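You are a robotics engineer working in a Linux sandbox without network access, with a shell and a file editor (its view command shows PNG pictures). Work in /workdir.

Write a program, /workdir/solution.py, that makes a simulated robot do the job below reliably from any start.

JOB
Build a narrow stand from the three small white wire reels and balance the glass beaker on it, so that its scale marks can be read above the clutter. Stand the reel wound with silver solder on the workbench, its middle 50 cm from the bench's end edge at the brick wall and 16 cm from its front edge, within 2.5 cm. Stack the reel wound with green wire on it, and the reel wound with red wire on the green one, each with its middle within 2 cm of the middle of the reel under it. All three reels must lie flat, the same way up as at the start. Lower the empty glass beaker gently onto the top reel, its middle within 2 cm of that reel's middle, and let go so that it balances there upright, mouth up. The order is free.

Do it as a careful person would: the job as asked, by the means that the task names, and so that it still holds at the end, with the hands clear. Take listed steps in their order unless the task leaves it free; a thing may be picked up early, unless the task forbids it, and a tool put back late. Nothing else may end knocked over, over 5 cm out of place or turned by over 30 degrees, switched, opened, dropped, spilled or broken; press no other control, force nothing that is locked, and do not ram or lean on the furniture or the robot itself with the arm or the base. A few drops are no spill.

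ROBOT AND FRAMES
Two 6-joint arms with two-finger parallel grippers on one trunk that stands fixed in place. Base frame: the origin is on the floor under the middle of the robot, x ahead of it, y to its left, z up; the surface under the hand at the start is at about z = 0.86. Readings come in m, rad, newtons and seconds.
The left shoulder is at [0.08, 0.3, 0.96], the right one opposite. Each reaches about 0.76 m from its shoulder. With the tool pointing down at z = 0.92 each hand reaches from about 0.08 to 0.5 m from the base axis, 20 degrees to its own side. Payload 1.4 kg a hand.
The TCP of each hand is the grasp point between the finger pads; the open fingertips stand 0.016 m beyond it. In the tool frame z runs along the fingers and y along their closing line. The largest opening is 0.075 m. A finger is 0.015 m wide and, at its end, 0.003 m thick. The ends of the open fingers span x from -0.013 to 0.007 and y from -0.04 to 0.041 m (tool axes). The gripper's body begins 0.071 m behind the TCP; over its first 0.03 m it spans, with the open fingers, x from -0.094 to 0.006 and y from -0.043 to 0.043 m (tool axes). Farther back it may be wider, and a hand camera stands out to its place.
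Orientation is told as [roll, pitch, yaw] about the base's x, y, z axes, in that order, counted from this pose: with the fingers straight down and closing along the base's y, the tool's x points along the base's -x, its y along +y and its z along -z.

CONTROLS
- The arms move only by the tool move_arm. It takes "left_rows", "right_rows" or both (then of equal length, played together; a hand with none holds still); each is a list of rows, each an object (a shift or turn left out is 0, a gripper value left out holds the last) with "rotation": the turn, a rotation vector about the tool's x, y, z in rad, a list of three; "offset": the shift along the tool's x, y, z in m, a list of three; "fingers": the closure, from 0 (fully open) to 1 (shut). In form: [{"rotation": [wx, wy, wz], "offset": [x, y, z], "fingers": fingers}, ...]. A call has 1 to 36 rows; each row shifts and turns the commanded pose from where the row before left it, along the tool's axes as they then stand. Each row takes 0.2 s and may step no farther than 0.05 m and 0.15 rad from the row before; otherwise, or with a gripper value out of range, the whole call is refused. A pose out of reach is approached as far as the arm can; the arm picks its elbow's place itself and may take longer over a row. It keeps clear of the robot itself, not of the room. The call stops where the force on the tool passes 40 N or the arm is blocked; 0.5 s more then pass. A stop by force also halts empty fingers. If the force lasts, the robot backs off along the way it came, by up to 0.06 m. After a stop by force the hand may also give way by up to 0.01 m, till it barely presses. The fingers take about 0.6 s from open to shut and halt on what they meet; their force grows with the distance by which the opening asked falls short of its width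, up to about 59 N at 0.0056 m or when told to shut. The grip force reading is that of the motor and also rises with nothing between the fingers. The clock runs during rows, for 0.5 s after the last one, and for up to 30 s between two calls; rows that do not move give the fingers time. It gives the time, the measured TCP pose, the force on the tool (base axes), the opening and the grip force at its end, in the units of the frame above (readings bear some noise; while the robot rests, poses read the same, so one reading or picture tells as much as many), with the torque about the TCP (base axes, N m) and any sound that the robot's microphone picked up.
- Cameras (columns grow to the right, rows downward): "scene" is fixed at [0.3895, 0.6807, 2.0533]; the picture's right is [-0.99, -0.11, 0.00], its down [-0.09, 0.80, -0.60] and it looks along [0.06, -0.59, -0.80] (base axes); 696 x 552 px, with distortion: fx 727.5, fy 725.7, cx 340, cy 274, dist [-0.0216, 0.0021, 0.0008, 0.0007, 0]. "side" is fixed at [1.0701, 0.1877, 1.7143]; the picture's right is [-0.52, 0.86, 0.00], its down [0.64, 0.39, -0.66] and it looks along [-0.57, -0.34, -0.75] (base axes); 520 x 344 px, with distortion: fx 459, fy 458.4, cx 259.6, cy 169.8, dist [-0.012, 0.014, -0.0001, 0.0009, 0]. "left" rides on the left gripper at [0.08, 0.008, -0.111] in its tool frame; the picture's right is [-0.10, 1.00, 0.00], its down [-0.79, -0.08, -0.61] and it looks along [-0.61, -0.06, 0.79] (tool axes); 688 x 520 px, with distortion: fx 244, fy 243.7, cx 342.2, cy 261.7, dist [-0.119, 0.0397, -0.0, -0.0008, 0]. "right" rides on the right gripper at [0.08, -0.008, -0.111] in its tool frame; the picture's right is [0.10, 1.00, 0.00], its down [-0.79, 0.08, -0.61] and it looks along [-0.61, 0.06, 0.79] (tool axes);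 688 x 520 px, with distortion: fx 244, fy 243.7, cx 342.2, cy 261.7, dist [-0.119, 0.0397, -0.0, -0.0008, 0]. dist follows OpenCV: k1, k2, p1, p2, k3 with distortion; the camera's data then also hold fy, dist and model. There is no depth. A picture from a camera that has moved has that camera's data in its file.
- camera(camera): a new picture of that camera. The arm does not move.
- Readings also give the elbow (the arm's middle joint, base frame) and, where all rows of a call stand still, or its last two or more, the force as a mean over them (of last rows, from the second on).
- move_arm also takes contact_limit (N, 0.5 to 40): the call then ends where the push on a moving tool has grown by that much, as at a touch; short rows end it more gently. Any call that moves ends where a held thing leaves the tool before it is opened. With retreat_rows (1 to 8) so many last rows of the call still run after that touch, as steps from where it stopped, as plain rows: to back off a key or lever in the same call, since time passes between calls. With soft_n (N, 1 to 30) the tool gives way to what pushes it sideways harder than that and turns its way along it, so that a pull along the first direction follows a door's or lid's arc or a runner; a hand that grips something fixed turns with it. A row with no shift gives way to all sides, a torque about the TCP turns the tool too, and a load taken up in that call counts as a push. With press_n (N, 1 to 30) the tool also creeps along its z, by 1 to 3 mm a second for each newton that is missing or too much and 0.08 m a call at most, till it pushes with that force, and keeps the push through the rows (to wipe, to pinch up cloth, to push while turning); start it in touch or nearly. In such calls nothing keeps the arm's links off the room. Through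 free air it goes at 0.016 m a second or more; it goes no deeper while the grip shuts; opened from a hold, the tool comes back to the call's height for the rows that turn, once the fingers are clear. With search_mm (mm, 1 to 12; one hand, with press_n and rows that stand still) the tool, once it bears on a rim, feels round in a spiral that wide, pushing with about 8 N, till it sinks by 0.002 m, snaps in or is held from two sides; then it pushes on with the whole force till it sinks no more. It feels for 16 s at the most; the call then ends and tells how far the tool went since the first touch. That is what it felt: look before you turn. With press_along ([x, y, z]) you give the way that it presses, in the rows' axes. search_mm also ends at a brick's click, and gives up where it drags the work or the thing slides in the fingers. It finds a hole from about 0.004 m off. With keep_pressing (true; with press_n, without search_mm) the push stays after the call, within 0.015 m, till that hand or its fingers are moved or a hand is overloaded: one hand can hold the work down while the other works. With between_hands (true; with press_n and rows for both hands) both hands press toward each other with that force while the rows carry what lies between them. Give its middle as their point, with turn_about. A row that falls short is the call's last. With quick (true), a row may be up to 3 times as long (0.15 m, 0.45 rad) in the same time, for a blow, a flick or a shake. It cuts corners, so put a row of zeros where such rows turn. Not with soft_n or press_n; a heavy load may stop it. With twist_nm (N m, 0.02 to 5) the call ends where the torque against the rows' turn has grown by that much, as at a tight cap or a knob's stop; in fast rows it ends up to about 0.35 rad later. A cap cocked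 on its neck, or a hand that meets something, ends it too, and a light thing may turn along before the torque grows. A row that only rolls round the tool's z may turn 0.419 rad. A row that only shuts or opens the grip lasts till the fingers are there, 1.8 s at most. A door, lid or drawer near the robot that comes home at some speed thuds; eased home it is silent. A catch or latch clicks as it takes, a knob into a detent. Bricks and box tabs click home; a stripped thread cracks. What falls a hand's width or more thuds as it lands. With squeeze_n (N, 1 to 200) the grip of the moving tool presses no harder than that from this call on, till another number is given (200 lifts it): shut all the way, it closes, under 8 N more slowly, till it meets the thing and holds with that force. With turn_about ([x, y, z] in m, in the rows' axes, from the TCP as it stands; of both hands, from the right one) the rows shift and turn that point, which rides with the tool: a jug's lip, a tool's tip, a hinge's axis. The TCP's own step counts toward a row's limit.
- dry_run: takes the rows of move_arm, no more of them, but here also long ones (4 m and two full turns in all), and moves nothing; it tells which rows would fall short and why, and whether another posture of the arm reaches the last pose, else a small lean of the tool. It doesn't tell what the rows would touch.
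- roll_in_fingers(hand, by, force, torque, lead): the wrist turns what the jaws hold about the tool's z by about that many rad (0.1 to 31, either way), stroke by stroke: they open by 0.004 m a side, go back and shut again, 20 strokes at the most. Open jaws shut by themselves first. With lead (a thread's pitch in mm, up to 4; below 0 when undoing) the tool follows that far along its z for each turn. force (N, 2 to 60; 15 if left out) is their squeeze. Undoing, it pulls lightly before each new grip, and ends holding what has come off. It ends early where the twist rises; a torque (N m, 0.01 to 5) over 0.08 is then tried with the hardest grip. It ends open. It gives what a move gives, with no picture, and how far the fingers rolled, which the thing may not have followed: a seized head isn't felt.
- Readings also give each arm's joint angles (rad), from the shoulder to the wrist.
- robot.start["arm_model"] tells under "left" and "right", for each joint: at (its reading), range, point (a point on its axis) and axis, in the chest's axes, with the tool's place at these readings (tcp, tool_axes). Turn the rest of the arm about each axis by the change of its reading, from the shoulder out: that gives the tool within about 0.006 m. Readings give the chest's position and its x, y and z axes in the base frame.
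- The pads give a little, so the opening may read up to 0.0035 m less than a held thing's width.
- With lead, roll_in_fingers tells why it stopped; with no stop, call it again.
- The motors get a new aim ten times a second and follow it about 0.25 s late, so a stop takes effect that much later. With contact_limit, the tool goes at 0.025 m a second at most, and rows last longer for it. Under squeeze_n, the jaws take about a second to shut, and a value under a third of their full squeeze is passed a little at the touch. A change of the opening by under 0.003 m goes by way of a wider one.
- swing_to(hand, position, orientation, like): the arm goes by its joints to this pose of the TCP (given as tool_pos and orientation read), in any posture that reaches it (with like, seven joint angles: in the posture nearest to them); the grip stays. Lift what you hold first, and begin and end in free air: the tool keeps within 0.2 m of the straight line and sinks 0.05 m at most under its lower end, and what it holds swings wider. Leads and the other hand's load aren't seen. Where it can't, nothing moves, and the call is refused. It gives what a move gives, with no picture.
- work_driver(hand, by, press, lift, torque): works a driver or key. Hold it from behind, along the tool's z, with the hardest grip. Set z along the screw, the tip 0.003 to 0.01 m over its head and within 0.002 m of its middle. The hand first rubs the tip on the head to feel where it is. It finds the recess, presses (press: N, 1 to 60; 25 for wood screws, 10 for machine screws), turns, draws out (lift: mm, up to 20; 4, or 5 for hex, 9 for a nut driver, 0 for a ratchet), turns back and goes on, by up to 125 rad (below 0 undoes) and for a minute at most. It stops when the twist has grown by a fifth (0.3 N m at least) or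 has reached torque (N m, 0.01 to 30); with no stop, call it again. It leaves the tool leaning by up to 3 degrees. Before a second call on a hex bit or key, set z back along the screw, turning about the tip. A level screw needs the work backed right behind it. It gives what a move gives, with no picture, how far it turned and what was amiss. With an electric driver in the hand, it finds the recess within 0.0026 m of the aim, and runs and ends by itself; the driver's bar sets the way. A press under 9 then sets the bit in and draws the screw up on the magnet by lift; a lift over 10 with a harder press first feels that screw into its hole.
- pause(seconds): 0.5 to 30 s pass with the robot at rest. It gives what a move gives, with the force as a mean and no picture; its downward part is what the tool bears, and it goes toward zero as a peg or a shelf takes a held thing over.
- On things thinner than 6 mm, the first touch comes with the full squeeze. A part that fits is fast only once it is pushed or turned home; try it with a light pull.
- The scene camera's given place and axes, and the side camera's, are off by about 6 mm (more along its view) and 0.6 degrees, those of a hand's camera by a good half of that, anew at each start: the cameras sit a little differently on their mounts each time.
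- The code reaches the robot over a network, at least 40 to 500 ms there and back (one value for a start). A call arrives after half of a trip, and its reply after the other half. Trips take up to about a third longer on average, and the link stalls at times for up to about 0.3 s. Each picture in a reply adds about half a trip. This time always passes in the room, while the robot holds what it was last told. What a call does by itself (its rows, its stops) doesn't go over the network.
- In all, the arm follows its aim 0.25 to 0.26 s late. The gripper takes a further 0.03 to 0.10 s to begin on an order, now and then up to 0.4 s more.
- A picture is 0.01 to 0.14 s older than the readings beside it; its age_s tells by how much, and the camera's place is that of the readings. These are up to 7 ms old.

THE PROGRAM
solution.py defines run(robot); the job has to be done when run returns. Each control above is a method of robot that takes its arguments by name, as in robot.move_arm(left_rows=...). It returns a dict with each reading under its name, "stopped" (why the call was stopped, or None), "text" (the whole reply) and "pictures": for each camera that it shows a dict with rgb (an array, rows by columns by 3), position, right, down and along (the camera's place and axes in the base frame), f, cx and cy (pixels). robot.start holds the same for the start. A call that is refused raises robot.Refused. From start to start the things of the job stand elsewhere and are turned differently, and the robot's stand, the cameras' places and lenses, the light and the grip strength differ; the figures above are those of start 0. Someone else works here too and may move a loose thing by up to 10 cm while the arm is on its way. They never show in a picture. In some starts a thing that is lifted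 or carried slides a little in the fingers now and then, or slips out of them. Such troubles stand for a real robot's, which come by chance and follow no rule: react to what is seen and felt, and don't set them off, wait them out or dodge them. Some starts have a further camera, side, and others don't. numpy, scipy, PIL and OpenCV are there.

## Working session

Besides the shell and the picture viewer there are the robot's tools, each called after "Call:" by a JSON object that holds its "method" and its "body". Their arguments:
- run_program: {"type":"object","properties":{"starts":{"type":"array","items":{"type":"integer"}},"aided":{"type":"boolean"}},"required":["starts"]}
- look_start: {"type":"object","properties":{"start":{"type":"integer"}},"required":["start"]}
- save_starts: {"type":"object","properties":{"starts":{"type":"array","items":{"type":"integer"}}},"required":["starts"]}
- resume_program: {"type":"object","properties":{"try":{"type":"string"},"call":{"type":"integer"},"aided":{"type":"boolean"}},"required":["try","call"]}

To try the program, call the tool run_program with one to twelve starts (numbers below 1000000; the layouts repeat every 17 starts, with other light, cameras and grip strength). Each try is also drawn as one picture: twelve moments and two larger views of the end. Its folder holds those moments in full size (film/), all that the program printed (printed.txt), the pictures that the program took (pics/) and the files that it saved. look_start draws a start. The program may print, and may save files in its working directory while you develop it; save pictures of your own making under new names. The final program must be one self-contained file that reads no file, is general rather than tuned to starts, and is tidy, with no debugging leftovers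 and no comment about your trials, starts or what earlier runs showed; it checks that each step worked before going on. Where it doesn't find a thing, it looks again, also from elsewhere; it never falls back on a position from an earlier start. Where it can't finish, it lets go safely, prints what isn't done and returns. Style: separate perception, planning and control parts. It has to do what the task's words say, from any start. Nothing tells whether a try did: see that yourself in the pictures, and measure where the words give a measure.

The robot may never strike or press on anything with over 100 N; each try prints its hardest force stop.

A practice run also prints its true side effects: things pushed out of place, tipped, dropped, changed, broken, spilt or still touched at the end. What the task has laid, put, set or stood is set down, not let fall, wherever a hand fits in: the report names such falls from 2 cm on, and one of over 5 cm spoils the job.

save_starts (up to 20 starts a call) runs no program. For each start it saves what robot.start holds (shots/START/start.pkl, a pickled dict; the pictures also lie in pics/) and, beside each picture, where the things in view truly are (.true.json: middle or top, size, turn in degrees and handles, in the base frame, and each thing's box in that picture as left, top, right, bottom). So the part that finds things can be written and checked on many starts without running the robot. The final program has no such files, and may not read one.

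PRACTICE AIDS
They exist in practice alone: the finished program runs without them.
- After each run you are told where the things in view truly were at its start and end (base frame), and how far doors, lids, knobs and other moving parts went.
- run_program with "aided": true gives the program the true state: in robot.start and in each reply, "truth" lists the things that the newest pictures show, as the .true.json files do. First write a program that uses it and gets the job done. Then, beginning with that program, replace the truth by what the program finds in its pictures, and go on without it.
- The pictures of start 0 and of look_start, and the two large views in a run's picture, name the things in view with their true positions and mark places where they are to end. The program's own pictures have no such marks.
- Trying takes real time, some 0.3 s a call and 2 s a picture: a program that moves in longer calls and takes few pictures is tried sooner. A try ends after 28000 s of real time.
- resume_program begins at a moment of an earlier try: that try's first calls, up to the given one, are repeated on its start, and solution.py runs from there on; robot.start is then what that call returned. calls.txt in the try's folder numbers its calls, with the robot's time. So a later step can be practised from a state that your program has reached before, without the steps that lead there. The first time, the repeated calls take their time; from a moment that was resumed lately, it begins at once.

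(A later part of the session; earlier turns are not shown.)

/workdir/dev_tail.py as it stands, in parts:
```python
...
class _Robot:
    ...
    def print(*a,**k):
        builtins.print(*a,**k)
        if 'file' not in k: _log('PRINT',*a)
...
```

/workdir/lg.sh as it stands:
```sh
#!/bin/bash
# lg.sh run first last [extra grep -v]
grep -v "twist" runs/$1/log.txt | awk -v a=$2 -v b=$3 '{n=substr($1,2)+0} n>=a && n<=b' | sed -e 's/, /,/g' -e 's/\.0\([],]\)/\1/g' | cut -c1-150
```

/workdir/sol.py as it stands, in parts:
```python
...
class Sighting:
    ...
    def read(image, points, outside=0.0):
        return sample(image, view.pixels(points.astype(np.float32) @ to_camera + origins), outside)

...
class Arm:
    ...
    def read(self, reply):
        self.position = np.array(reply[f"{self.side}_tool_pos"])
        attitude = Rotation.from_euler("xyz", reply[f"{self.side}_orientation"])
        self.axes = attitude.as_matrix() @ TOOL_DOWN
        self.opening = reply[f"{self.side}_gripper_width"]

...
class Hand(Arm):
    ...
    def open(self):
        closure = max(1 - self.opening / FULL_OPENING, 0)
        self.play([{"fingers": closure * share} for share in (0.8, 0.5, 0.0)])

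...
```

View /workdir/pics/show.png

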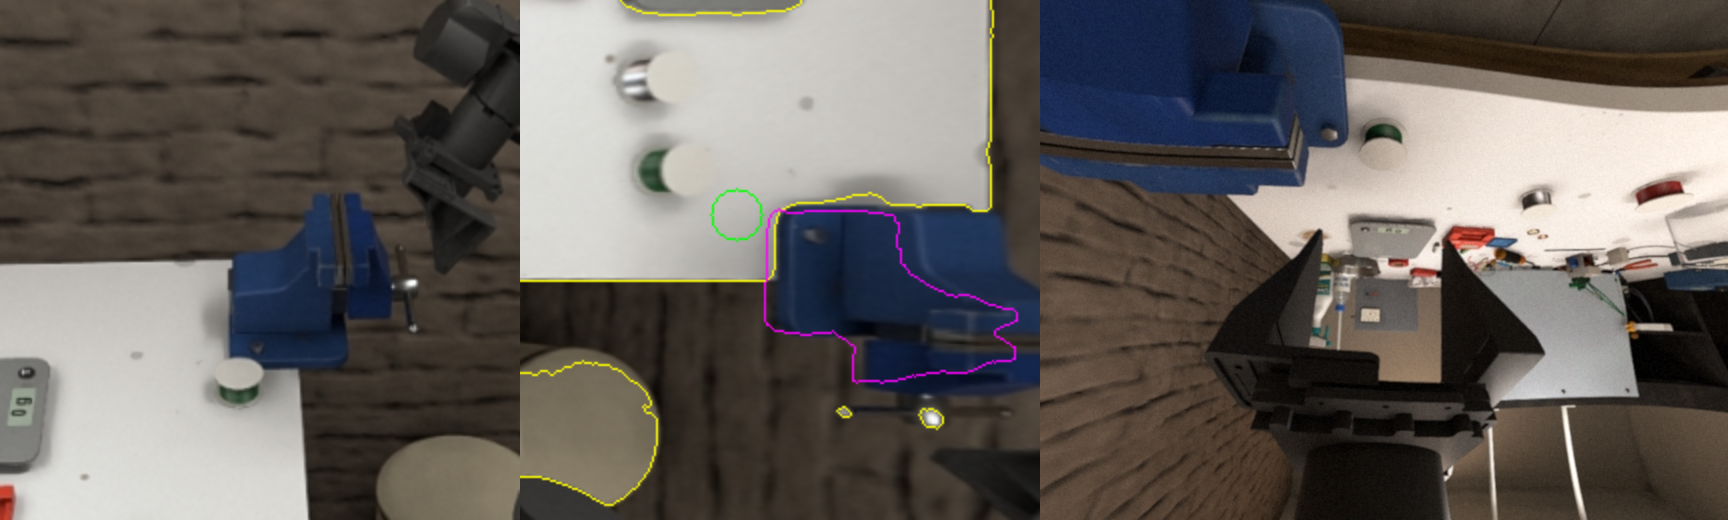

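```bash
cd /workdir; ./lg.sh 012_start23 283 311 | cut -c1-118; python - <<'E'
import re,glob,numpy as np
A=[]
for f in sorted(glob.glob('runs/01[12]*/log.txt')):
    if 'start23' in f: continue
    a=np.array([eval(m) for m in re.findall(r'lead (\[.*?\])',open(f).read())]); print(f[5:16],a.min(0),a.max(0))
E
```

```text
[283 426]   mv l 1 [597.1,69.7,1049.7] lead [0.3,3.4,19.3] [-1.1,-2.6,0.2] F [0.1,1,-3.7] w 69.0
[284 426]    fit bea m0.46 d [-0,0,-0] ax [0.1,-0.3] err [-3.5,-0.6,13.5] z 107.0 tilt 1 F
[284 426]    fit bea m0.54 d [6.4,-3,-0.8] ax [-3.8,1.5] err [2.9,-3.6,12.7] z 107.0 tilt 1 H
[285 429]   mv l 7 [596,-9.4,1066.2] lead [1,0.3,3.2] [-0.1,-1,-0.3] F [-6,3.8,-3.1] w 69.0
[286 430]   mv l 1 [597.1,-11.8,1049.3] lead [0.9,-0.3,3.6] [-0.1,-1,-0.4] F [-4.6,1.9,-3.1] w 69.0
[287 430]    fit bea m0.56 d [-0,0,-0] ax [-0.2,-0.1] err [-5.2,-3.1,14.2] z 106.0 tilt 1 F
[287 430]    fit bea m0.64 d [5.5,-3.3,-4.5] ax [2.5,-1.5] err [0.3,-6.4,9.7] z 106.0 tilt 1 H
[288 433]   mv l 4 [600.4,-57.4,1050.7] lead [0.4,-0.9,2.4] [-0.2,-0.9,-0.5] F [-6.9,5.7,-4.6] w 69.0
[289 433]    fit bea m0.55 d [-0,-0,-0] ax [-0.4,-0.1] err [-4.7,-2.7,14.8] z 107.0 tilt 1 F
[289 433]    fit bea m0.59 d [5.4,-3.7,-5.3] ax [3.1,-2.5] err [0.6,-6.4,9.5] z 107.0 tilt 1 H
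[289 433] >line_up
[290 433]    fit red m0.70 d [-1.9,6.4,6.2] ax [0.3,0.4] err [-1.2,-4.9,14.6] z 56.0 tilt 0 
[290 433]    fit bea m0.55 d [-0,-0,-0] ax [-0.7,-0.5] err [-4.3,-2.2,14.9] z 107.0 tilt 1 F
[290 433]    fit bea m0.59 d [-0.5,0.3,0.3] ax [-1.2,-0.7] err [-4.9,-1.9,15.2] z 107.0 tilt 1 H
[291 435]   mv l 1 [599.7,-54.9,1029] lead [-1.1,2.8,12.8] [-0.8,-1.9,-0.5] F [5.7,-3.8,1.2] w 69.0
[292 437]   mv l 1 [598.2,-52.8,1033.9] lead [-1,4.5,18.4] [-1.1,-2.2,-0.2] F [4.9,-4.8,-0.8] w 69.0
[293 438]   mv l 1 [597.8,-51.9,1036] lead [-0.4,5.4,21.9] [-1.3,-2.6,-0] F [1.9,-2.5,-2.5] w 69.0
[294 438]    fit red m0.88 d [2.6,1.8,1.4] ax [-0.3,0.2] err [1,-1.2,16.1] z 56.0 tilt 0 
[294 438]    fit bea m0.57 d [-0,0,-0] ax [-0.1,-1] err [-2.8,1,16.3] z 91.0 tilt 1 F
[294 438]    fit bea m0.60 d [-0.8,0.5,0.4] ax [-0.3,-1.1] err [-3.6,1.5,16.7] z 91.0 tilt 1 H
[295 440]   mv l 1 [599.9,-48.2,1042.5] lead [0.7,3.8,20.1] [-1.2,-2.4,-0.2] F [1.2,-1.8,-1.6] w 69.0
[296 440]    fit red m0.88 d [0.1,0.4,-0.3] ax [-0.1,0.1] err [0.5,-0.6,15.8] z 56.0 tilt 0 
[296 440]    fit bea m0.55 d [-0,-0,-0] ax [-0.1,-1] err [-3.2,1.7,16.5] z 97.0 tilt 1 F
[296 440]    fit bea m0.59 d [-0.6,0.4,0.4] ax [-0.3,-0.9] err [-3.9,2.1,16.9] z 97.0 tilt 1 H
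[296 440] >touch_down
[297 442]   mv l 1 [600.3,-48,1042.7] lead [0.3,3.6,17.4] [-1.2,-2.3,-0.2] F [3.7,-3.7,0.5] w 69.0
[298 443]   mv l 1 [600.4,-48.4,1041.3] lead [0.3,4.1,16.3] [-1,-2.2,-0.2] F [5.4,-4.3,1] w 69.0
[299 444]   mv l 1 [600.4,-47.7,1038.8] lead [0.2,3.9,16.3] [-0.9,-2.3,-0.3] F [0.8,-1,-1.5] w 69.0
[300 446]   mv l 1 [600.5,-47.9,1038.4] lead [0.1,3.9,14.2] [-0.9,-2.3,-0.3] F [6.5,-4.4,1.6] w 69.0
[301 447]   mv l 1 [600.2,-47.4,1034.7] lead [0.2,3.4,15.4] [-1,-2.4,-0.3] F [5,-3.9,0.5] w 69.0
[302 448]   mv l 1 [600.6,-48.1,1035.1] lead [-0,3.7,12.5] [-1,-2.2,-0.3] F [5.1,-2.8,0.6] w 69.0
[303 449]   mv l 1 [599.8,-48,1029.6] lead [0.5,3.8,15.5] [-1,-2.3,-0.2] F [6.2,-3,0.8] w 69.0
[304 450]   mv l 1 [600.6,-47.5,1028.4] lead [0.3,3.4,14.2] [-1,-2.2,-0.3] F [5.3,-4.3,-0.1] w 69.0
[305 452]   mv l 1 [601.1,-48.8,1028.8] lead [-0.4,4.3,11.3] [-0.7,-1.6,-0.3] F [9.9,-7.7,1.5] w 69.0
[306 453]   mv l 1 [601,-47.9,1028.7] lead [-0.3,3.4,17.6] [-0.8,-1.8,-0.4] F [-0.7,-0.1,-2.7] w 69.0
[306 453] >withdraw
[307 454]   mv l 3 [601.8,-48.2,1036.6] lead [-1.1,3.7,9.7] [-0.5,-1.2,-0.3] F [-1.8,-0.1,-2.1] w 74.7
[308 456]   mv l 4 [556.5,-18.9,1041.5] lead [-2.1,4.1,4.8] [-0.3,-0.9,-0.3] F [3.8,-3.9,1.2] w 74.7
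[309 458]   mv l 3 [551.8,-16.4,1080.2] lead [-2.6,4.8,6.2] [-0.5,-0.5,-0.1] F [-0.5,-0.4,-2.2] w 74.7
[309 458] >inspect_stack
[310 460]   mv l 5 [504.5,12.7,1104.4] lead [0.3,2.2,-6.4] [0.3,0.8,0.3] F [-4.7,3,-3.3] w 74.7
[311 460]    fit red m0.81 d [4.1,-10.7,-6] ax [-2.3,1.8] err [-0.4,-10.7,5.7] z 56.0 tilt 0 
[311 460]    fit gre m0.71 d [-0.2,2.1,0] ax [0,-0] err [-9.1,-4.7,-0.1] z 28.0 tilt 0 L
[311 460]    fit sol m0.59 d [-5.7,0.3,0] ax [0,-0] err [-10.8,-3.4,-0.1] z 0.0 tilt 0 L
[311 460]    fit bea m0.46 d [15.6,-6.4,0] ax [0,0] err [3.7,-12.2,-0.1] z 84.0 tilt 0 L
[311 460] >review
[311 460] >overview
011_start0/ [ -4.1  -4.  -10.6] [ 7.1  3.3 24.2]
011_start16 [-7.2 -3.2 -9.4] [ 7.1  3.8 26.7]
011_start2/ [ -4.8  -3.8 -12. ] [ 6.5  6.2 29.8]
011_start3/ [ -5.6  -4.7 -10.9] [ 5.   3.7 29.1]
011_start5/ [-5.3 -2.3 -8.8] [ 5.6  5.5 23.1]
011_start6/ [-3.3 -2.5 -6.8] [ 2.4  3.5 12.5]
012_start11 [-4.4 -3.6 -9.6] [ 6.2  3.5 22.6]
012_start13 [ -4.8  -2.3 -10.8] [ 8.6  8.  24. ]
012_start14 [ -7.7  -3.  -10.7] [ 6.4  4.9 17.1]
012_start8/ [-10.4  -4.  -11.1] [ 8.7  5.7 25.3]
012_start9/ [-3.6 -3.1 -8.7] [ 7.   4.9 20.8]
```

```bash
cd /workdir; ls; wc -l src/*.py; cat build.sh; cat dev_tail.py
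```

```text
build.sh
common.py
dev_tail.py
ed.py
gal.py
lg.sh
mkset.py
pics
probe_lib.py
runs
set.pkl
shots
show.py
sm.sh
sol.py
solution.py
src
src_v010
start0
t_bench.py
t_bias.py
t_cal.py
t_col.py
t_find.py
t_fit.py
t_hand.py
t_held.py
t_l2.py
t_lens.py
t_nob.py
t_one.py
t_plan.py
t_reg.py
t_spot.py
t_stress.py
t_tip.py
t_unwrap.py
   75 src/00_head.py
  110 src/10_view.py
   90 src/11_bench.py
  313 src/12_things.py
   67 src/13_fixed.py
  101 src/20_reach.py
  212 src/21_routes.py
  100 src/30_arm.py
  118 src/31_hand.py
  170 src/32_transfer.py
  205 src/40_job.py
 1561 total
#!/bin/bash
cd /workdir; cat src/[0-9]*.py > sol.py; [ "$1" = run ] && cat sol.py dev_tail.py > solution.py; [ "$1" = final ] && cp sol.py solution.py; true


# ---- development only: logging against truth ----
import time as _time, pickle as _pickle, traceback as _tb
_N={SOLDER:'solder reel',GREEN:'green wire reel',RED:'red wire reel',BEAKER:'lab beaker'}
_S={'n':0,'t':0,'truth':{},'fits':[],'depth':0}
_f=None
def _log(*a):
    print(f"[{_S['n']} {_S['t']:.0f}]",*a,file=_f,flush=True)
def _mm(v): return np.round(np.asarray(v)*1000,1).tolist()
def _deg(v): return np.round(np.degrees(v),1).tolist()
class _Robot:
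    def __init__(s,r): s.r=r; s.start=r.start; s.Refused=r.Refused; s.note(r.start)
    def note(s,r):
        if _S['n']>900 or _time.time()-_S.setdefault('t0',_time.time())>2400: raise RuntimeError('dev cap')
        _S['t']=r.get('time',_S['t'])
        for t in r.get('truth') or []:
            if 'centre' in t: _S['truth'][t['name']]=t
    def camera(s,**k):
        r=s.r.camera(**k); _S['n']+=1; s.note(r); _S['cam']=k['camera']; _S['pic']=_S['n']; return r
    def move_arm(s,**k):
        r=s.r.move_arm(**k); _S['n']+=1; s.note(r); _S['last']=r
        if r['stopped'] or 'sound' in r['text'].lower() or 'heard' in r['text'].lower(): _log('REPLY',r['stopped'],[l for l in r['text'].splitlines() if not l.startswith(('left_','right_','chest','time'))])
        return r
def _true(th):
    t=_S['truth'].get(_N[th])
    return None if t is None else (np.array([*t['centre'][:2],t['foot_top_z'][0]]),t['tilt'])
def _wrap(owner,name,after=None,before=None):
    f=getattr(owner,name) if owner else globals()[name]
    def g(*a,**k):
        if before: before(*a,**k)
        r=f(*a,**k)
        if after: after(r,*a,**k)
        return r
    if owner: setattr(owner,name,g)
    else: globals()[name]=g
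def _fit(r,view,th,foot,axis,loose,shifts=None,plain=True):
    if view.focal[0]>300: return
    covered=not plain
    t=_true(th)
    _S['fits'].append((_S['pic'],_S['cam'],view.origin,view.axes,th.name,foot,axis,loose,covered,r.foot,r.axis,r.match,t))
    _log('   fit',th.name[:3],'m%.2f'%r.match,'d',_mm(r.foot-foot),'ax',_deg(r.axis[:2]),*(('err',_mm(r.foot-t[0]),'z',_mm(t[0][2]-BENCH_Z),'tilt',t[1]) if t else ()),'H'*(loose is HELD)+'F'*(loose is FROZEN)+'L'*(loose is LEVEL))
def _play(r,s,rows,**k):
    _log('  mv',s.side[0],len(rows),_mm(s.position),'lead',_mm(s.aim-s.position),_deg(turn_vector(s.aim_axes@s.axes.T)),'F',_S['last'][s.side+'_contact_force'],'w',_mm(s.opening))
def _plan(c,*a):
    _log('PLAN',c.grasp.thing.name,c.grasp.side,_deg(c.grasp.lean),_deg([c.way[0].skew,c.way[-1].skew]),_mm(c.start),_mm(c.end),'%.2f'%c.cost)
_wrap(None,'fit_outline',_fit); _wrap(Arm,'play',_play); _wrap(Job,'next_carry',lambda r,s:_plan(r[0]))
_wrap(None,'lens_shift',lambda r,*a:_log('   lens',None if r is None else _mm(r)))
_wrap(Hand,'level_by',lambda r,s,*a:_log('   twist',s.side[0],_deg(turn_vector(s.twist)),'foot',_mm(r)))
for _c in (Transfer,Job,Arm):
    for _n in ('close_in','take','convey','line_up','put_back','withdraw','touch_down','overview','search','inspect_stack','review'):
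        if _n in vars(_c): _wrap(_c,_n,before=lambda s,*a,_n=_n,**k:_log('>'+_n,*[x.name for x in a if isinstance(x,Thing)]))
def _held(r,view,th,foot,axis,loose,plain=True,*a):
    if loose is FROZEN: _fit(r,view,th,foot,axis,loose,None,plain)
_wrap(None,'snap_outline',_held)
def _map(r,s,*a):
    _log('MAP',len(s.stack),[(th.name[:3],_mm((f-_true(th)[0])[:2]) if _true(th) else _mm(f)) for th,f in s.feet.items()],'off',[_mm(h.offset) for h in s.hands.values()],'miss',[_mm(apart(s.feet[t],s.place_of(t)[0])) for t in s.stack],'true',[_mm((_true(t)[0]-_true(b)[0])[:2]) for b,t in zip(s.stack,s.stack[1:]) if _true(t)])
_wrap(Job,'review',_map); _wrap(Job,'survey',_map)
_wrap(FixedCamera,'spot',lambda r,s,th,*a:r is None and _log('   nospot',s.name,th.name))
def _goal():
    for t in _S['start'].get('truth') or []:
        if t['name']=='workbench right end': return np.array(t.get('top',t.get('centre')))[:2]+[-.03,.17]
_wrap(Job,'survey',lambda r,s:_log('GOAL',_mm(s.goal),[_mm(c.bench.goal[:2]) for c in s.cameras if c.bench],'true',_goal()))
_run=run
_DROP_SIDE=True
def run(robot):
    global _f,print
    import builtins
    _f=open('log.txt','w'); _S['start']=robot.start; t0=_time.process_time()
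    def print(*a,**k):
        builtins.print(*a,**k)
        if 'file' not in k: _log('PRINT',*a)
    r=_Robot(robot)
    if _DROP_SIDE: r.start=dict(r.start,pictures={k:v for k,v in r.start['pictures'].items() if k!='side'})
    try: _run(r)
    except Exception: _log(_tb.format_exc()); builtins.print(_tb.format_exc()[-600:])
    builtins.print('calls',_S['n'],'time',_S['t'],'cpu %.0f'%(_time.process_time()-t0))
    _pickle.dump(_S['fits'],open('fits.pkl','wb'))
```

```bash
cd /workdir; cat src/00_head.py src/20_reach.py src/21_routes.py
```

```text
"""Stack three wire reels at a marked-off spot of the bench and stand the beaker on them.

Perception  finds the bench's edges and fits outlines of the reels and the beaker to pictures.
Planning    chooses hand, tool lean and a low, clear way over the bench for each carry.
Control     steers the soft arms by their readings and by what the hand cameras see.
Job         strings the carries together and checks each of them.
"""
from collections import Counter
from dataclasses import dataclass
from functools import cached_property

import cv2
import numpy as np
from scipy import ndimage, sparse
from scipy.optimize import least_squares
from scipy.sparse.csgraph import dijkstra
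from scipy.spatial.transform import Rotation

BENCH_Z = 0.86
FROM_END_EDGE = 0.50
FROM_FRONT_EDGE = 0.16

UP = np.array([0.0, 0.0, 1.0])
TOOL_DOWN = np.diag([-1.0, 1.0, -1.0])


@dataclass(frozen=True)
class Thing:
    """A round thing, and the share of its outline that a hand's camera usually sees at least."""
    name: str
    radius: float
    height: float
    is_reel: bool = True
    good_match: float = 0.6


REEL_RADIUS, REEL_HEIGHT, WINDING_RADIUS, FLANGE = 0.026, 0.028, 0.0207, 0.002
SOLDER = Thing("solder reel", REEL_RADIUS, REEL_HEIGHT)
GREEN = Thing("green reel", REEL_RADIUS, REEL_HEIGHT)
RED = Thing("red reel", REEL_RADIUS, REEL_HEIGHT)
BEAKER = Thing("beaker", radius=0.0345, height=0.095, is_reel=False, good_match=0.48)
STACK = (SOLDER, GREEN, RED, BEAKER)


class Failure(Exception):
    """A step did not work."""


def unit(v):
    return v / np.linalg.norm(v, axis=-1, keepdims=True)


def flat(v):
    """The level part of a vector."""
    return np.array([v[0], v[1], 0.0])


def on_bench(xy, height=0.0):
    xy = np.asarray(xy, float)[..., :2]
    return np.concatenate([xy, np.full(xy.shape[:-1] + (1,), BENCH_Z + height)], axis=-1)


def apart(a, b):
    """Level distance of two points."""
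    return float(np.hypot(a[0] - b[0], a[1] - b[1]))


def turn(vector):
    return Rotation.from_rotvec(vector).as_matrix()


def mesh(*axes):
    return np.stack(np.meshgrid(*axes, indexing="ij"), axis=-1)


# --------------------------------------------------------------------------------------------
# Planning
# --------------------------------------------------------------------------------------------

ARM_BASES = {"left": np.array([0.06, 0.3, 0.96]), "right": np.array([0.06, -0.3, 0.96])}
SHOULDER, UPPER_ARM, FOREARM, WRIST_LINK = 0.02, 0.264, 0.252, 0.074
WRIST_IN_TOOL = np.array([-0.0437, 0.0, -0.1655])
EASY_SPAN, LONGEST_SPAN, SHARPEST_WRIST, SAG = 0.507, 0.516, 1.74, 0.035
FLATTEST_LEAN = np.radians(75)
SKEWS = np.radians(np.arange(-45, 46, 15))

# Balls (x, y, z in the tool frame, radius) that enclose the open fingers, the body and the camera.
GRIPPER = np.array([(x, side * y, z, radius) for side in (-1, 1) for x, y, z, radius in [
    (-0.003, 0.040, 0.008, 0.007), (-0.012, 0.046, -0.025, 0.014), (-0.012, 0.048, -0.06, 0.018),
    (-0.055, 0.048, -0.06, 0.018), (-0.02, 0.02, -0.095, 0.028), (-0.068, 0.02, -0.095, 0.03),
    (-0.044, 0.01, -0.16, 0.045), (0.04, 0.005, -0.125, 0.02), (0.088, 0.012, -0.122, 0.018)]])


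def heading_of(side, position, skew=0.0):
    """The way in which the arm points to a place, turned by a skew."""
    offset = position - ARM_BASES[side]
    return np.arctan2(offset[..., 1], offset[..., 0]) + skew


def forward(heading):
    return np.stack([np.cos(heading), np.sin(heading), np.zeros_like(heading)], -1)


def tool_axes(heading, lean):
    """Axes (in columns) of a tool that leans toward a heading and closes along a level line."""
    ahead, lean = forward(heading), np.asarray(lean)[..., None]
    along, across = np.broadcast_arrays(np.sin(lean) * ahead - np.cos(lean) * UP, np.cross(UP, ahead))
    return np.stack([np.cross(across, along), across, along], -1)


def span(side, position, axes):
    """The distance from shoulder to wrist that a pose takes, sag allowed for; inf if out of reach."""
    spans = []
    for lift in (0.0, SAG):
        wrist = position + lift * UP + axes @ WRIST_IN_TOOL - ARM_BASES[side]
        outward = unit(wrist * [1, 1, 0])
        pitch = np.arctan2(axes[..., 2, 2], (axes[..., 2] * outward).sum(-1))
        out = (wrist * outward).sum(-1) - SHOULDER - WRIST_LINK * np.cos(pitch)
        up = wrist[..., 2] - WRIST_LINK * np.sin(pitch)
        length = np.hypot(out, up)
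        corner = (length ** 2 + FOREARM ** 2 - UPPER_ARM ** 2) / (2 * length * FOREARM)
        bend = np.arctan2(up, out) - np.arccos(np.clip(corner, -1, 1)) - pitch
        spans.append(np.where((length < LONGEST_SPAN) & (bend < SHARPEST_WRIST), length, np.inf))
    return np.maximum(*spans)


def easy_pose(side, position, heading, lean, back_cost=100.0):
    """The pose in free air that the arm reaches with the least change of lean and step back."""
    backs, changes = mesh(np.arange(0, 0.3, 0.01), np.radians(np.arange(-30, 61, 2))).reshape(-1, 2).T
    places, axes = position - backs[:, None] * forward(heading), tool_axes(heading, lean + changes)
    reached = (span(side, places, axes) < EASY_SPAN) & (lean + changes < FLATTEST_LEAN)
    if not reached.any():
        raise Failure(f"the {side} hand does not reach {position.round(2)}")
    best = np.where(reached, back_cost * backs + changes ** 2, np.inf).argmin()
    return places[best], axes[best]


@dataclass(frozen=True)
class Grasp:
    """Which hand takes a thing across its middle, and how far the tool leans."""
    thing: Thing
    side: str
    lean: float

    @classmethod
    def all_for(cls, thing):
        leans = (26, 33, 40, 46, 51, 55) if thing.is_reel else (46, 52, 58, 63, 68, 74)
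        return [cls(thing, side, np.radians(lean)) for side in ARM_BASES for lean in leans]

    @property
    def overlean(self):
        """By how much the tool lies flatter than is comfortable, to reach farther."""
        return max(self.lean - np.radians(46 if self.thing.is_reel else 68), 0)

    @property
    def height(self):
        """Of the TCP over the foot; it keeps fingertips and camera off the bench."""
        usual = 0.021 if self.thing.is_reel else 0.058 + 0.03 * (self.lean - np.pi / 4)
        return usual + 0.055 * self.overlean

    @property
    def approach(self):
        """The stops on the way in, as (back, up) from the grasp pose."""
        if self.thing.is_reel:
            return (0.03, 0.085), (0.005, 0.035), (0.0, 0.0)
        return (0.06, 0.045), (0.055, 0.0), (0.03, 0.0), (0.0, 0.0)

    @property
    def awkwardness(self):
        return 2 * (self.lean - np.radians(37 if self.thing.is_reel else 54)) ** 2 + 25 * self.overlean

    def pose(self, foot, skew, back=0.0, up=0.0):
        heading = heading_of(self.side, foot, skew)
        return foot + (self.height + up) * UP - back * forward(heading), tool_axes(heading, self.lean)


CARRY_GAP, STACK_GAP = 0.02, 0.028
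STACK_ZONE = 0.115
GRID_STEP = 0.02
CLUTTER_HEIGHT, VICE_HEIGHT = 0.03, 0.13
ROOM = 0.12
EXTRA_CARRY = 1.5


def plan_distance(mask):
    return ndimage.distance_transform_edt(~mask) * PLAN_STEP if mask.any() else np.ones(mask.shape)


def plan_lookup(field, points):
    cells = np.round((points[..., :2] - [PLAN_X[0], PLAN_Y[0]]) / PLAN_STEP).astype(int)
    return field[tuple(np.moveaxis(np.clip(cells, 0, np.array(field.shape) - 1), -1, 0))]


class Surroundings:
    """What the hand and its load have to keep clear of, and how often each grasp has failed."""

    def __init__(self, bench, taken, vice):
        self.bench, self.setbacks = bench, Counter()
        on_top = bench.margin(mesh(PLAN_X, PLAN_Y)) > 0.03
        self.to_clutter, self.to_vice = plan_distance(taken & on_top), plan_distance(vice)

    def crowding(self, feet, centres, radii=0.0, width=0.0):
        """The cost for balls (or level discs of a width) along the last axis; inf if they hit."""
        def gap(distance, top):
            gaps = np.hypot(np.maximum(distance - width, 0), np.maximum(centres[..., 2] - top, 0))
            return (gaps - radii).min(axis=-1)

        things = np.min([gap(np.linalg.norm(centres[..., :2] - foot[:2], axis=-1) - thing.radius,
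                             foot[2] + thing.height) for thing, foot in feet.items()], axis=0)
        vice = gap(plan_lookup(self.to_vice, centres), BENCH_Z + VICE_HEIGHT)
        clutter = gap(plan_lookup(self.to_clutter, centres), BENCH_Z + CLUTTER_HEIGHT)
        cost = 12 * ramp(things, 0.04, 0.004) ** 3 + 12 * ramp(vice, 0.05, 0) + 3 * ramp(clutter, 0.02, 0)
        return np.where(things > 0.004, cost, np.inf)

    def hand_cost(self, feet, side, position, axes):
        centres = position[..., None, :] + GRIPPER[:, :3] @ np.swapaxes(axes, -1, -2)
        stretch = np.maximum(span(side, position, axes) - 0.48, 0) / (EASY_SPAN - 0.48)
        return self.crowding(feet, centres, GRIPPER[:, 3]) + 3 * stretch ** 2 + stretch ** 8

    def load_cost(self, feet, thing, foot):
        margin = self.bench.margin(foot[..., :2]) - thing.radius
        return self.crowding(feet, foot[..., None, :], width=thing.radius) + 8 * ramp(margin, 0.07, 0)

    def is_bare(self, places):
        """Whether a thing could be set down at places without meeting clutter or the bench's edge."""
        return (plan_lookup(self.to_clutter, places) > 0.045) & (self.bench.margin(places[..., :2]) > 0.07)

    def stop_cost(self, feet, grasp, foot):
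        """For each skew, the cost of taking or leaving the thing at a place (or many places)."""
        foot = foot[..., None, :]
        costs = [self.hand_cost(feet, grasp.side, *grasp.pose(foot, SKEWS, *stop))
                 for stop in grasp.approach[1:]]
        cost = np.max(costs, axis=0) + self.load_cost(feet, grasp.thing, foot + CARRY_GAP * UP)
        return 0.1 * cost + 0.4 * SKEWS ** 2 + grasp.awkwardness / 2 + 0.03 * self.setbacks[grasp] ** 3


@dataclass
class Waypoint:
    """A place of the carried thing's foot; `haven` tells that it may be set down right below."""
    place: np.ndarray
    skew: float
    haven: bool = False


@dataclass
class Carry:
    """A grasp and the way between two resting places."""
    grasp: Grasp
    start: np.ndarray
    way: list
    end: np.ndarray
    cost: float


def above(foot):
    """Where a carried thing passes over a resting place."""
    return foot + (STACK_GAP if foot[2] > BENCH_Z + 0.01 else CARRY_GAP) * UP


def legs_of(way):
    """The way cut into short legs that are either level or plumb."""
    legs = [[way[0]], []]
    for here, there in zip(way, way[1:]):
        rise = there.place[2] - here.place[2]
        if rise > 0.003:
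            legs += [[Waypoint(here.place + rise * UP, here.skew)], [there]]
        elif rise < -0.003:
            legs += [[Waypoint(there.place - rise * UP, there.skew)], [there], []]
        elif len(legs[-1]) < 4:
            legs[-1].append(there)
        else:
            legs.append([there])
    return [leg for leg in legs if leg]


class Roadmap:
    """The ways over the bench for one grasp: just clear of the top, higher only by the stack."""

    def __init__(self, surroundings, feet, grasp, places, raised):
        self.surroundings, self.feet, self.grasp = surroundings, feet, grasp
        self.places = places + CARRY_GAP * UP
        for foot in raised:
            near = np.linalg.norm(places[..., :2] - foot[:2], axis=-1) < STACK_ZONE
            self.places[near, 2] = np.maximum(self.places[near, 2], above(foot)[2])
        held = self.places[..., None, :]
        self.cost = (1 + 20 * (held[..., 2] - BENCH_Z - CARRY_GAP) + 0.5 * SKEWS ** 2
                     + surroundings.load_cost(feet, grasp.thing, held)
                     + surroundings.hand_cost(feet, grasp.side, *grasp.pose(held, SKEWS)))
        self.nodes = np.arange(self.cost.size).reshape(self.cost.shape)
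        self.graph = self.links()

    def links(self):
        cells = np.argwhere(np.isfinite(self.cost))
        starts, ends, costs = [], [], []
        for step in ((1, 0, 0), (0, 1, 0), (1, 1, 0), (1, -1, 0), (0, 0, 1)):
            inside = cells[np.all((cells + step >= 0) & (cells + step < self.cost.shape), axis=1)]
            here, there = tuple(inside.T), tuple((inside + step).T)
            starts.append(self.nodes[here])
            ends.append(self.nodes[there])
            costs.append(np.linalg.norm(step) * GRID_STEP * (self.cost[here] + self.cost[there]) / 2)
        starts, ends, costs = map(np.concatenate, (starts, ends, costs))
        free = np.isfinite(costs)
        return sparse.csr_matrix((costs[free], (starts[free], ends[free])), (self.cost.size,) * 2)

    def nodes_at(self, foot):
        distance = np.linalg.norm(self.places[..., :2] - foot[:2], axis=-1)
        return self.nodes[np.unravel_index(distance.argmin(), distance.shape)]

    def flood(self, foot):
        """From a stop at a place: each node's cost and, for each first skew, its predecessors."""
        costs, before = dijkstra(self.graph, False, self.nodes_at(foot), return_predecessors=True)
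        return costs + self.surroundings.stop_cost(self.feet, self.grasp, foot)[:, None], before

    def costs_to_bench(self, foot):
        """The cost of a carry between a place and each place of the bench."""
        return (self.flood(foot)[0].min(axis=0).reshape(self.cost.shape) + self.bench_stops).min(-1)

    @cached_property
    def bench_stops(self):
        return self.surroundings.stop_cost(self.feet, self.grasp, on_bench(self.places))

    def carry(self, start, end):
        costs, before = self.flood(start)
        last = self.nodes_at(end)
        costs = costs[:, last] + self.surroundings.stop_cost(self.feet, self.grasp, end)
        first, final = np.unravel_index(costs.argmin(), costs.shape)
        way, node = [Waypoint(above(end), SKEWS[final])], before[first, last[final]]
        while node >= 0:
            *cell, skew = np.unravel_index(node, self.cost.shape)
            place = self.places[tuple(cell)]
            haven = self.cost.flat[node] < 1.4 and self.surroundings.is_bare(place)
            way.append(Waypoint(place, SKEWS[skew], haven))
            node = before[first, node]
        way.append(Waypoint(start + CARRY_GAP * UP, SKEWS[first], haven=True))
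        return Carry(self.grasp, start, way[::-1], end, costs.min())


class Planner:
    """Plans the next carry of a thing on its way to a place."""

    def __init__(self, surroundings, feet, thing, end):
        self.surroundings, self.start, self.end = surroundings, feet[thing], end
        self.others = {other: foot for other, foot in feet.items() if other is not thing}
        self.places = on_bench(mesh(np.arange(0.3, 0.8, GRID_STEP), np.arange(-0.54, 0.44, GRID_STEP))
                               + self.start[:2] % GRID_STEP)
        self.maps = [Roadmap(surroundings, self.others, grasp, self.places, (self.start, end))
                     for grasp in Grasp.all_for(thing)]

    def carry_to(self, end):
        return min((road.carry(self.start, end) for road in self.maps), key=lambda carry: carry.cost)

    def by_way_of_bench(self, avoided=()):
        """The first leg to the best place to change grasp or hand, and the cost of both legs."""
        costs = sum(np.min([road.costs_to_bench(foot) for road in self.maps], axis=0)
                    for foot in (self.start, self.end))
        costs += 2 * ~self.surroundings.is_bare(self.places)
        nearest = np.min([np.linalg.norm(self.places[..., :2] - foot[:2], axis=-1)
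                          for foot in (self.start, self.end, *self.others.values(), *avoided)], axis=0)
        costs += 40 * np.maximum(ROOM - nearest, 0)
        return self.carry_to(self.places[np.unravel_index(costs.argmin(), costs.shape)]), costs.min()

    def onward(self):
        """The whole way if one grasp does well, else the first of two legs; and the full cost."""
        carry = self.carry_to(self.end)
        if carry.cost > EXTRA_CARRY:
            leg, both = self.by_way_of_bench()
            if both + EXTRA_CARRY < carry.cost:
                return leg, both + EXTRA_CARRY
        return carry, carry.cost


def plan_aside(surroundings, feet, thing, avoided=()):
    """A carry of a thing to a free place on the bench."""
    return Planner(surroundings, feet, thing, feet[thing]).by_way_of_bench(avoided)[0]


def plan_carry(surroundings, feet, thing, end, movable):
    """The next carry toward getting a thing to a place; it may first take another out of the way."""
    carry, cost = Planner(surroundings, feet, thing, end).onward()
    for blocker in movable:
        if cost > 2 * EXTRA_CARRY:
            leg = plan_aside(surroundings, feet, blocker, np.linspace(feet[thing], end, 12))
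            _, after = Planner(surroundings, {**feet, blocker: leg.end}, thing, end).onward()
            if leg.cost + EXTRA_CARRY + after < cost:
                carry, cost = leg, leg.cost + EXTRA_CARRY + after
    return carry
```

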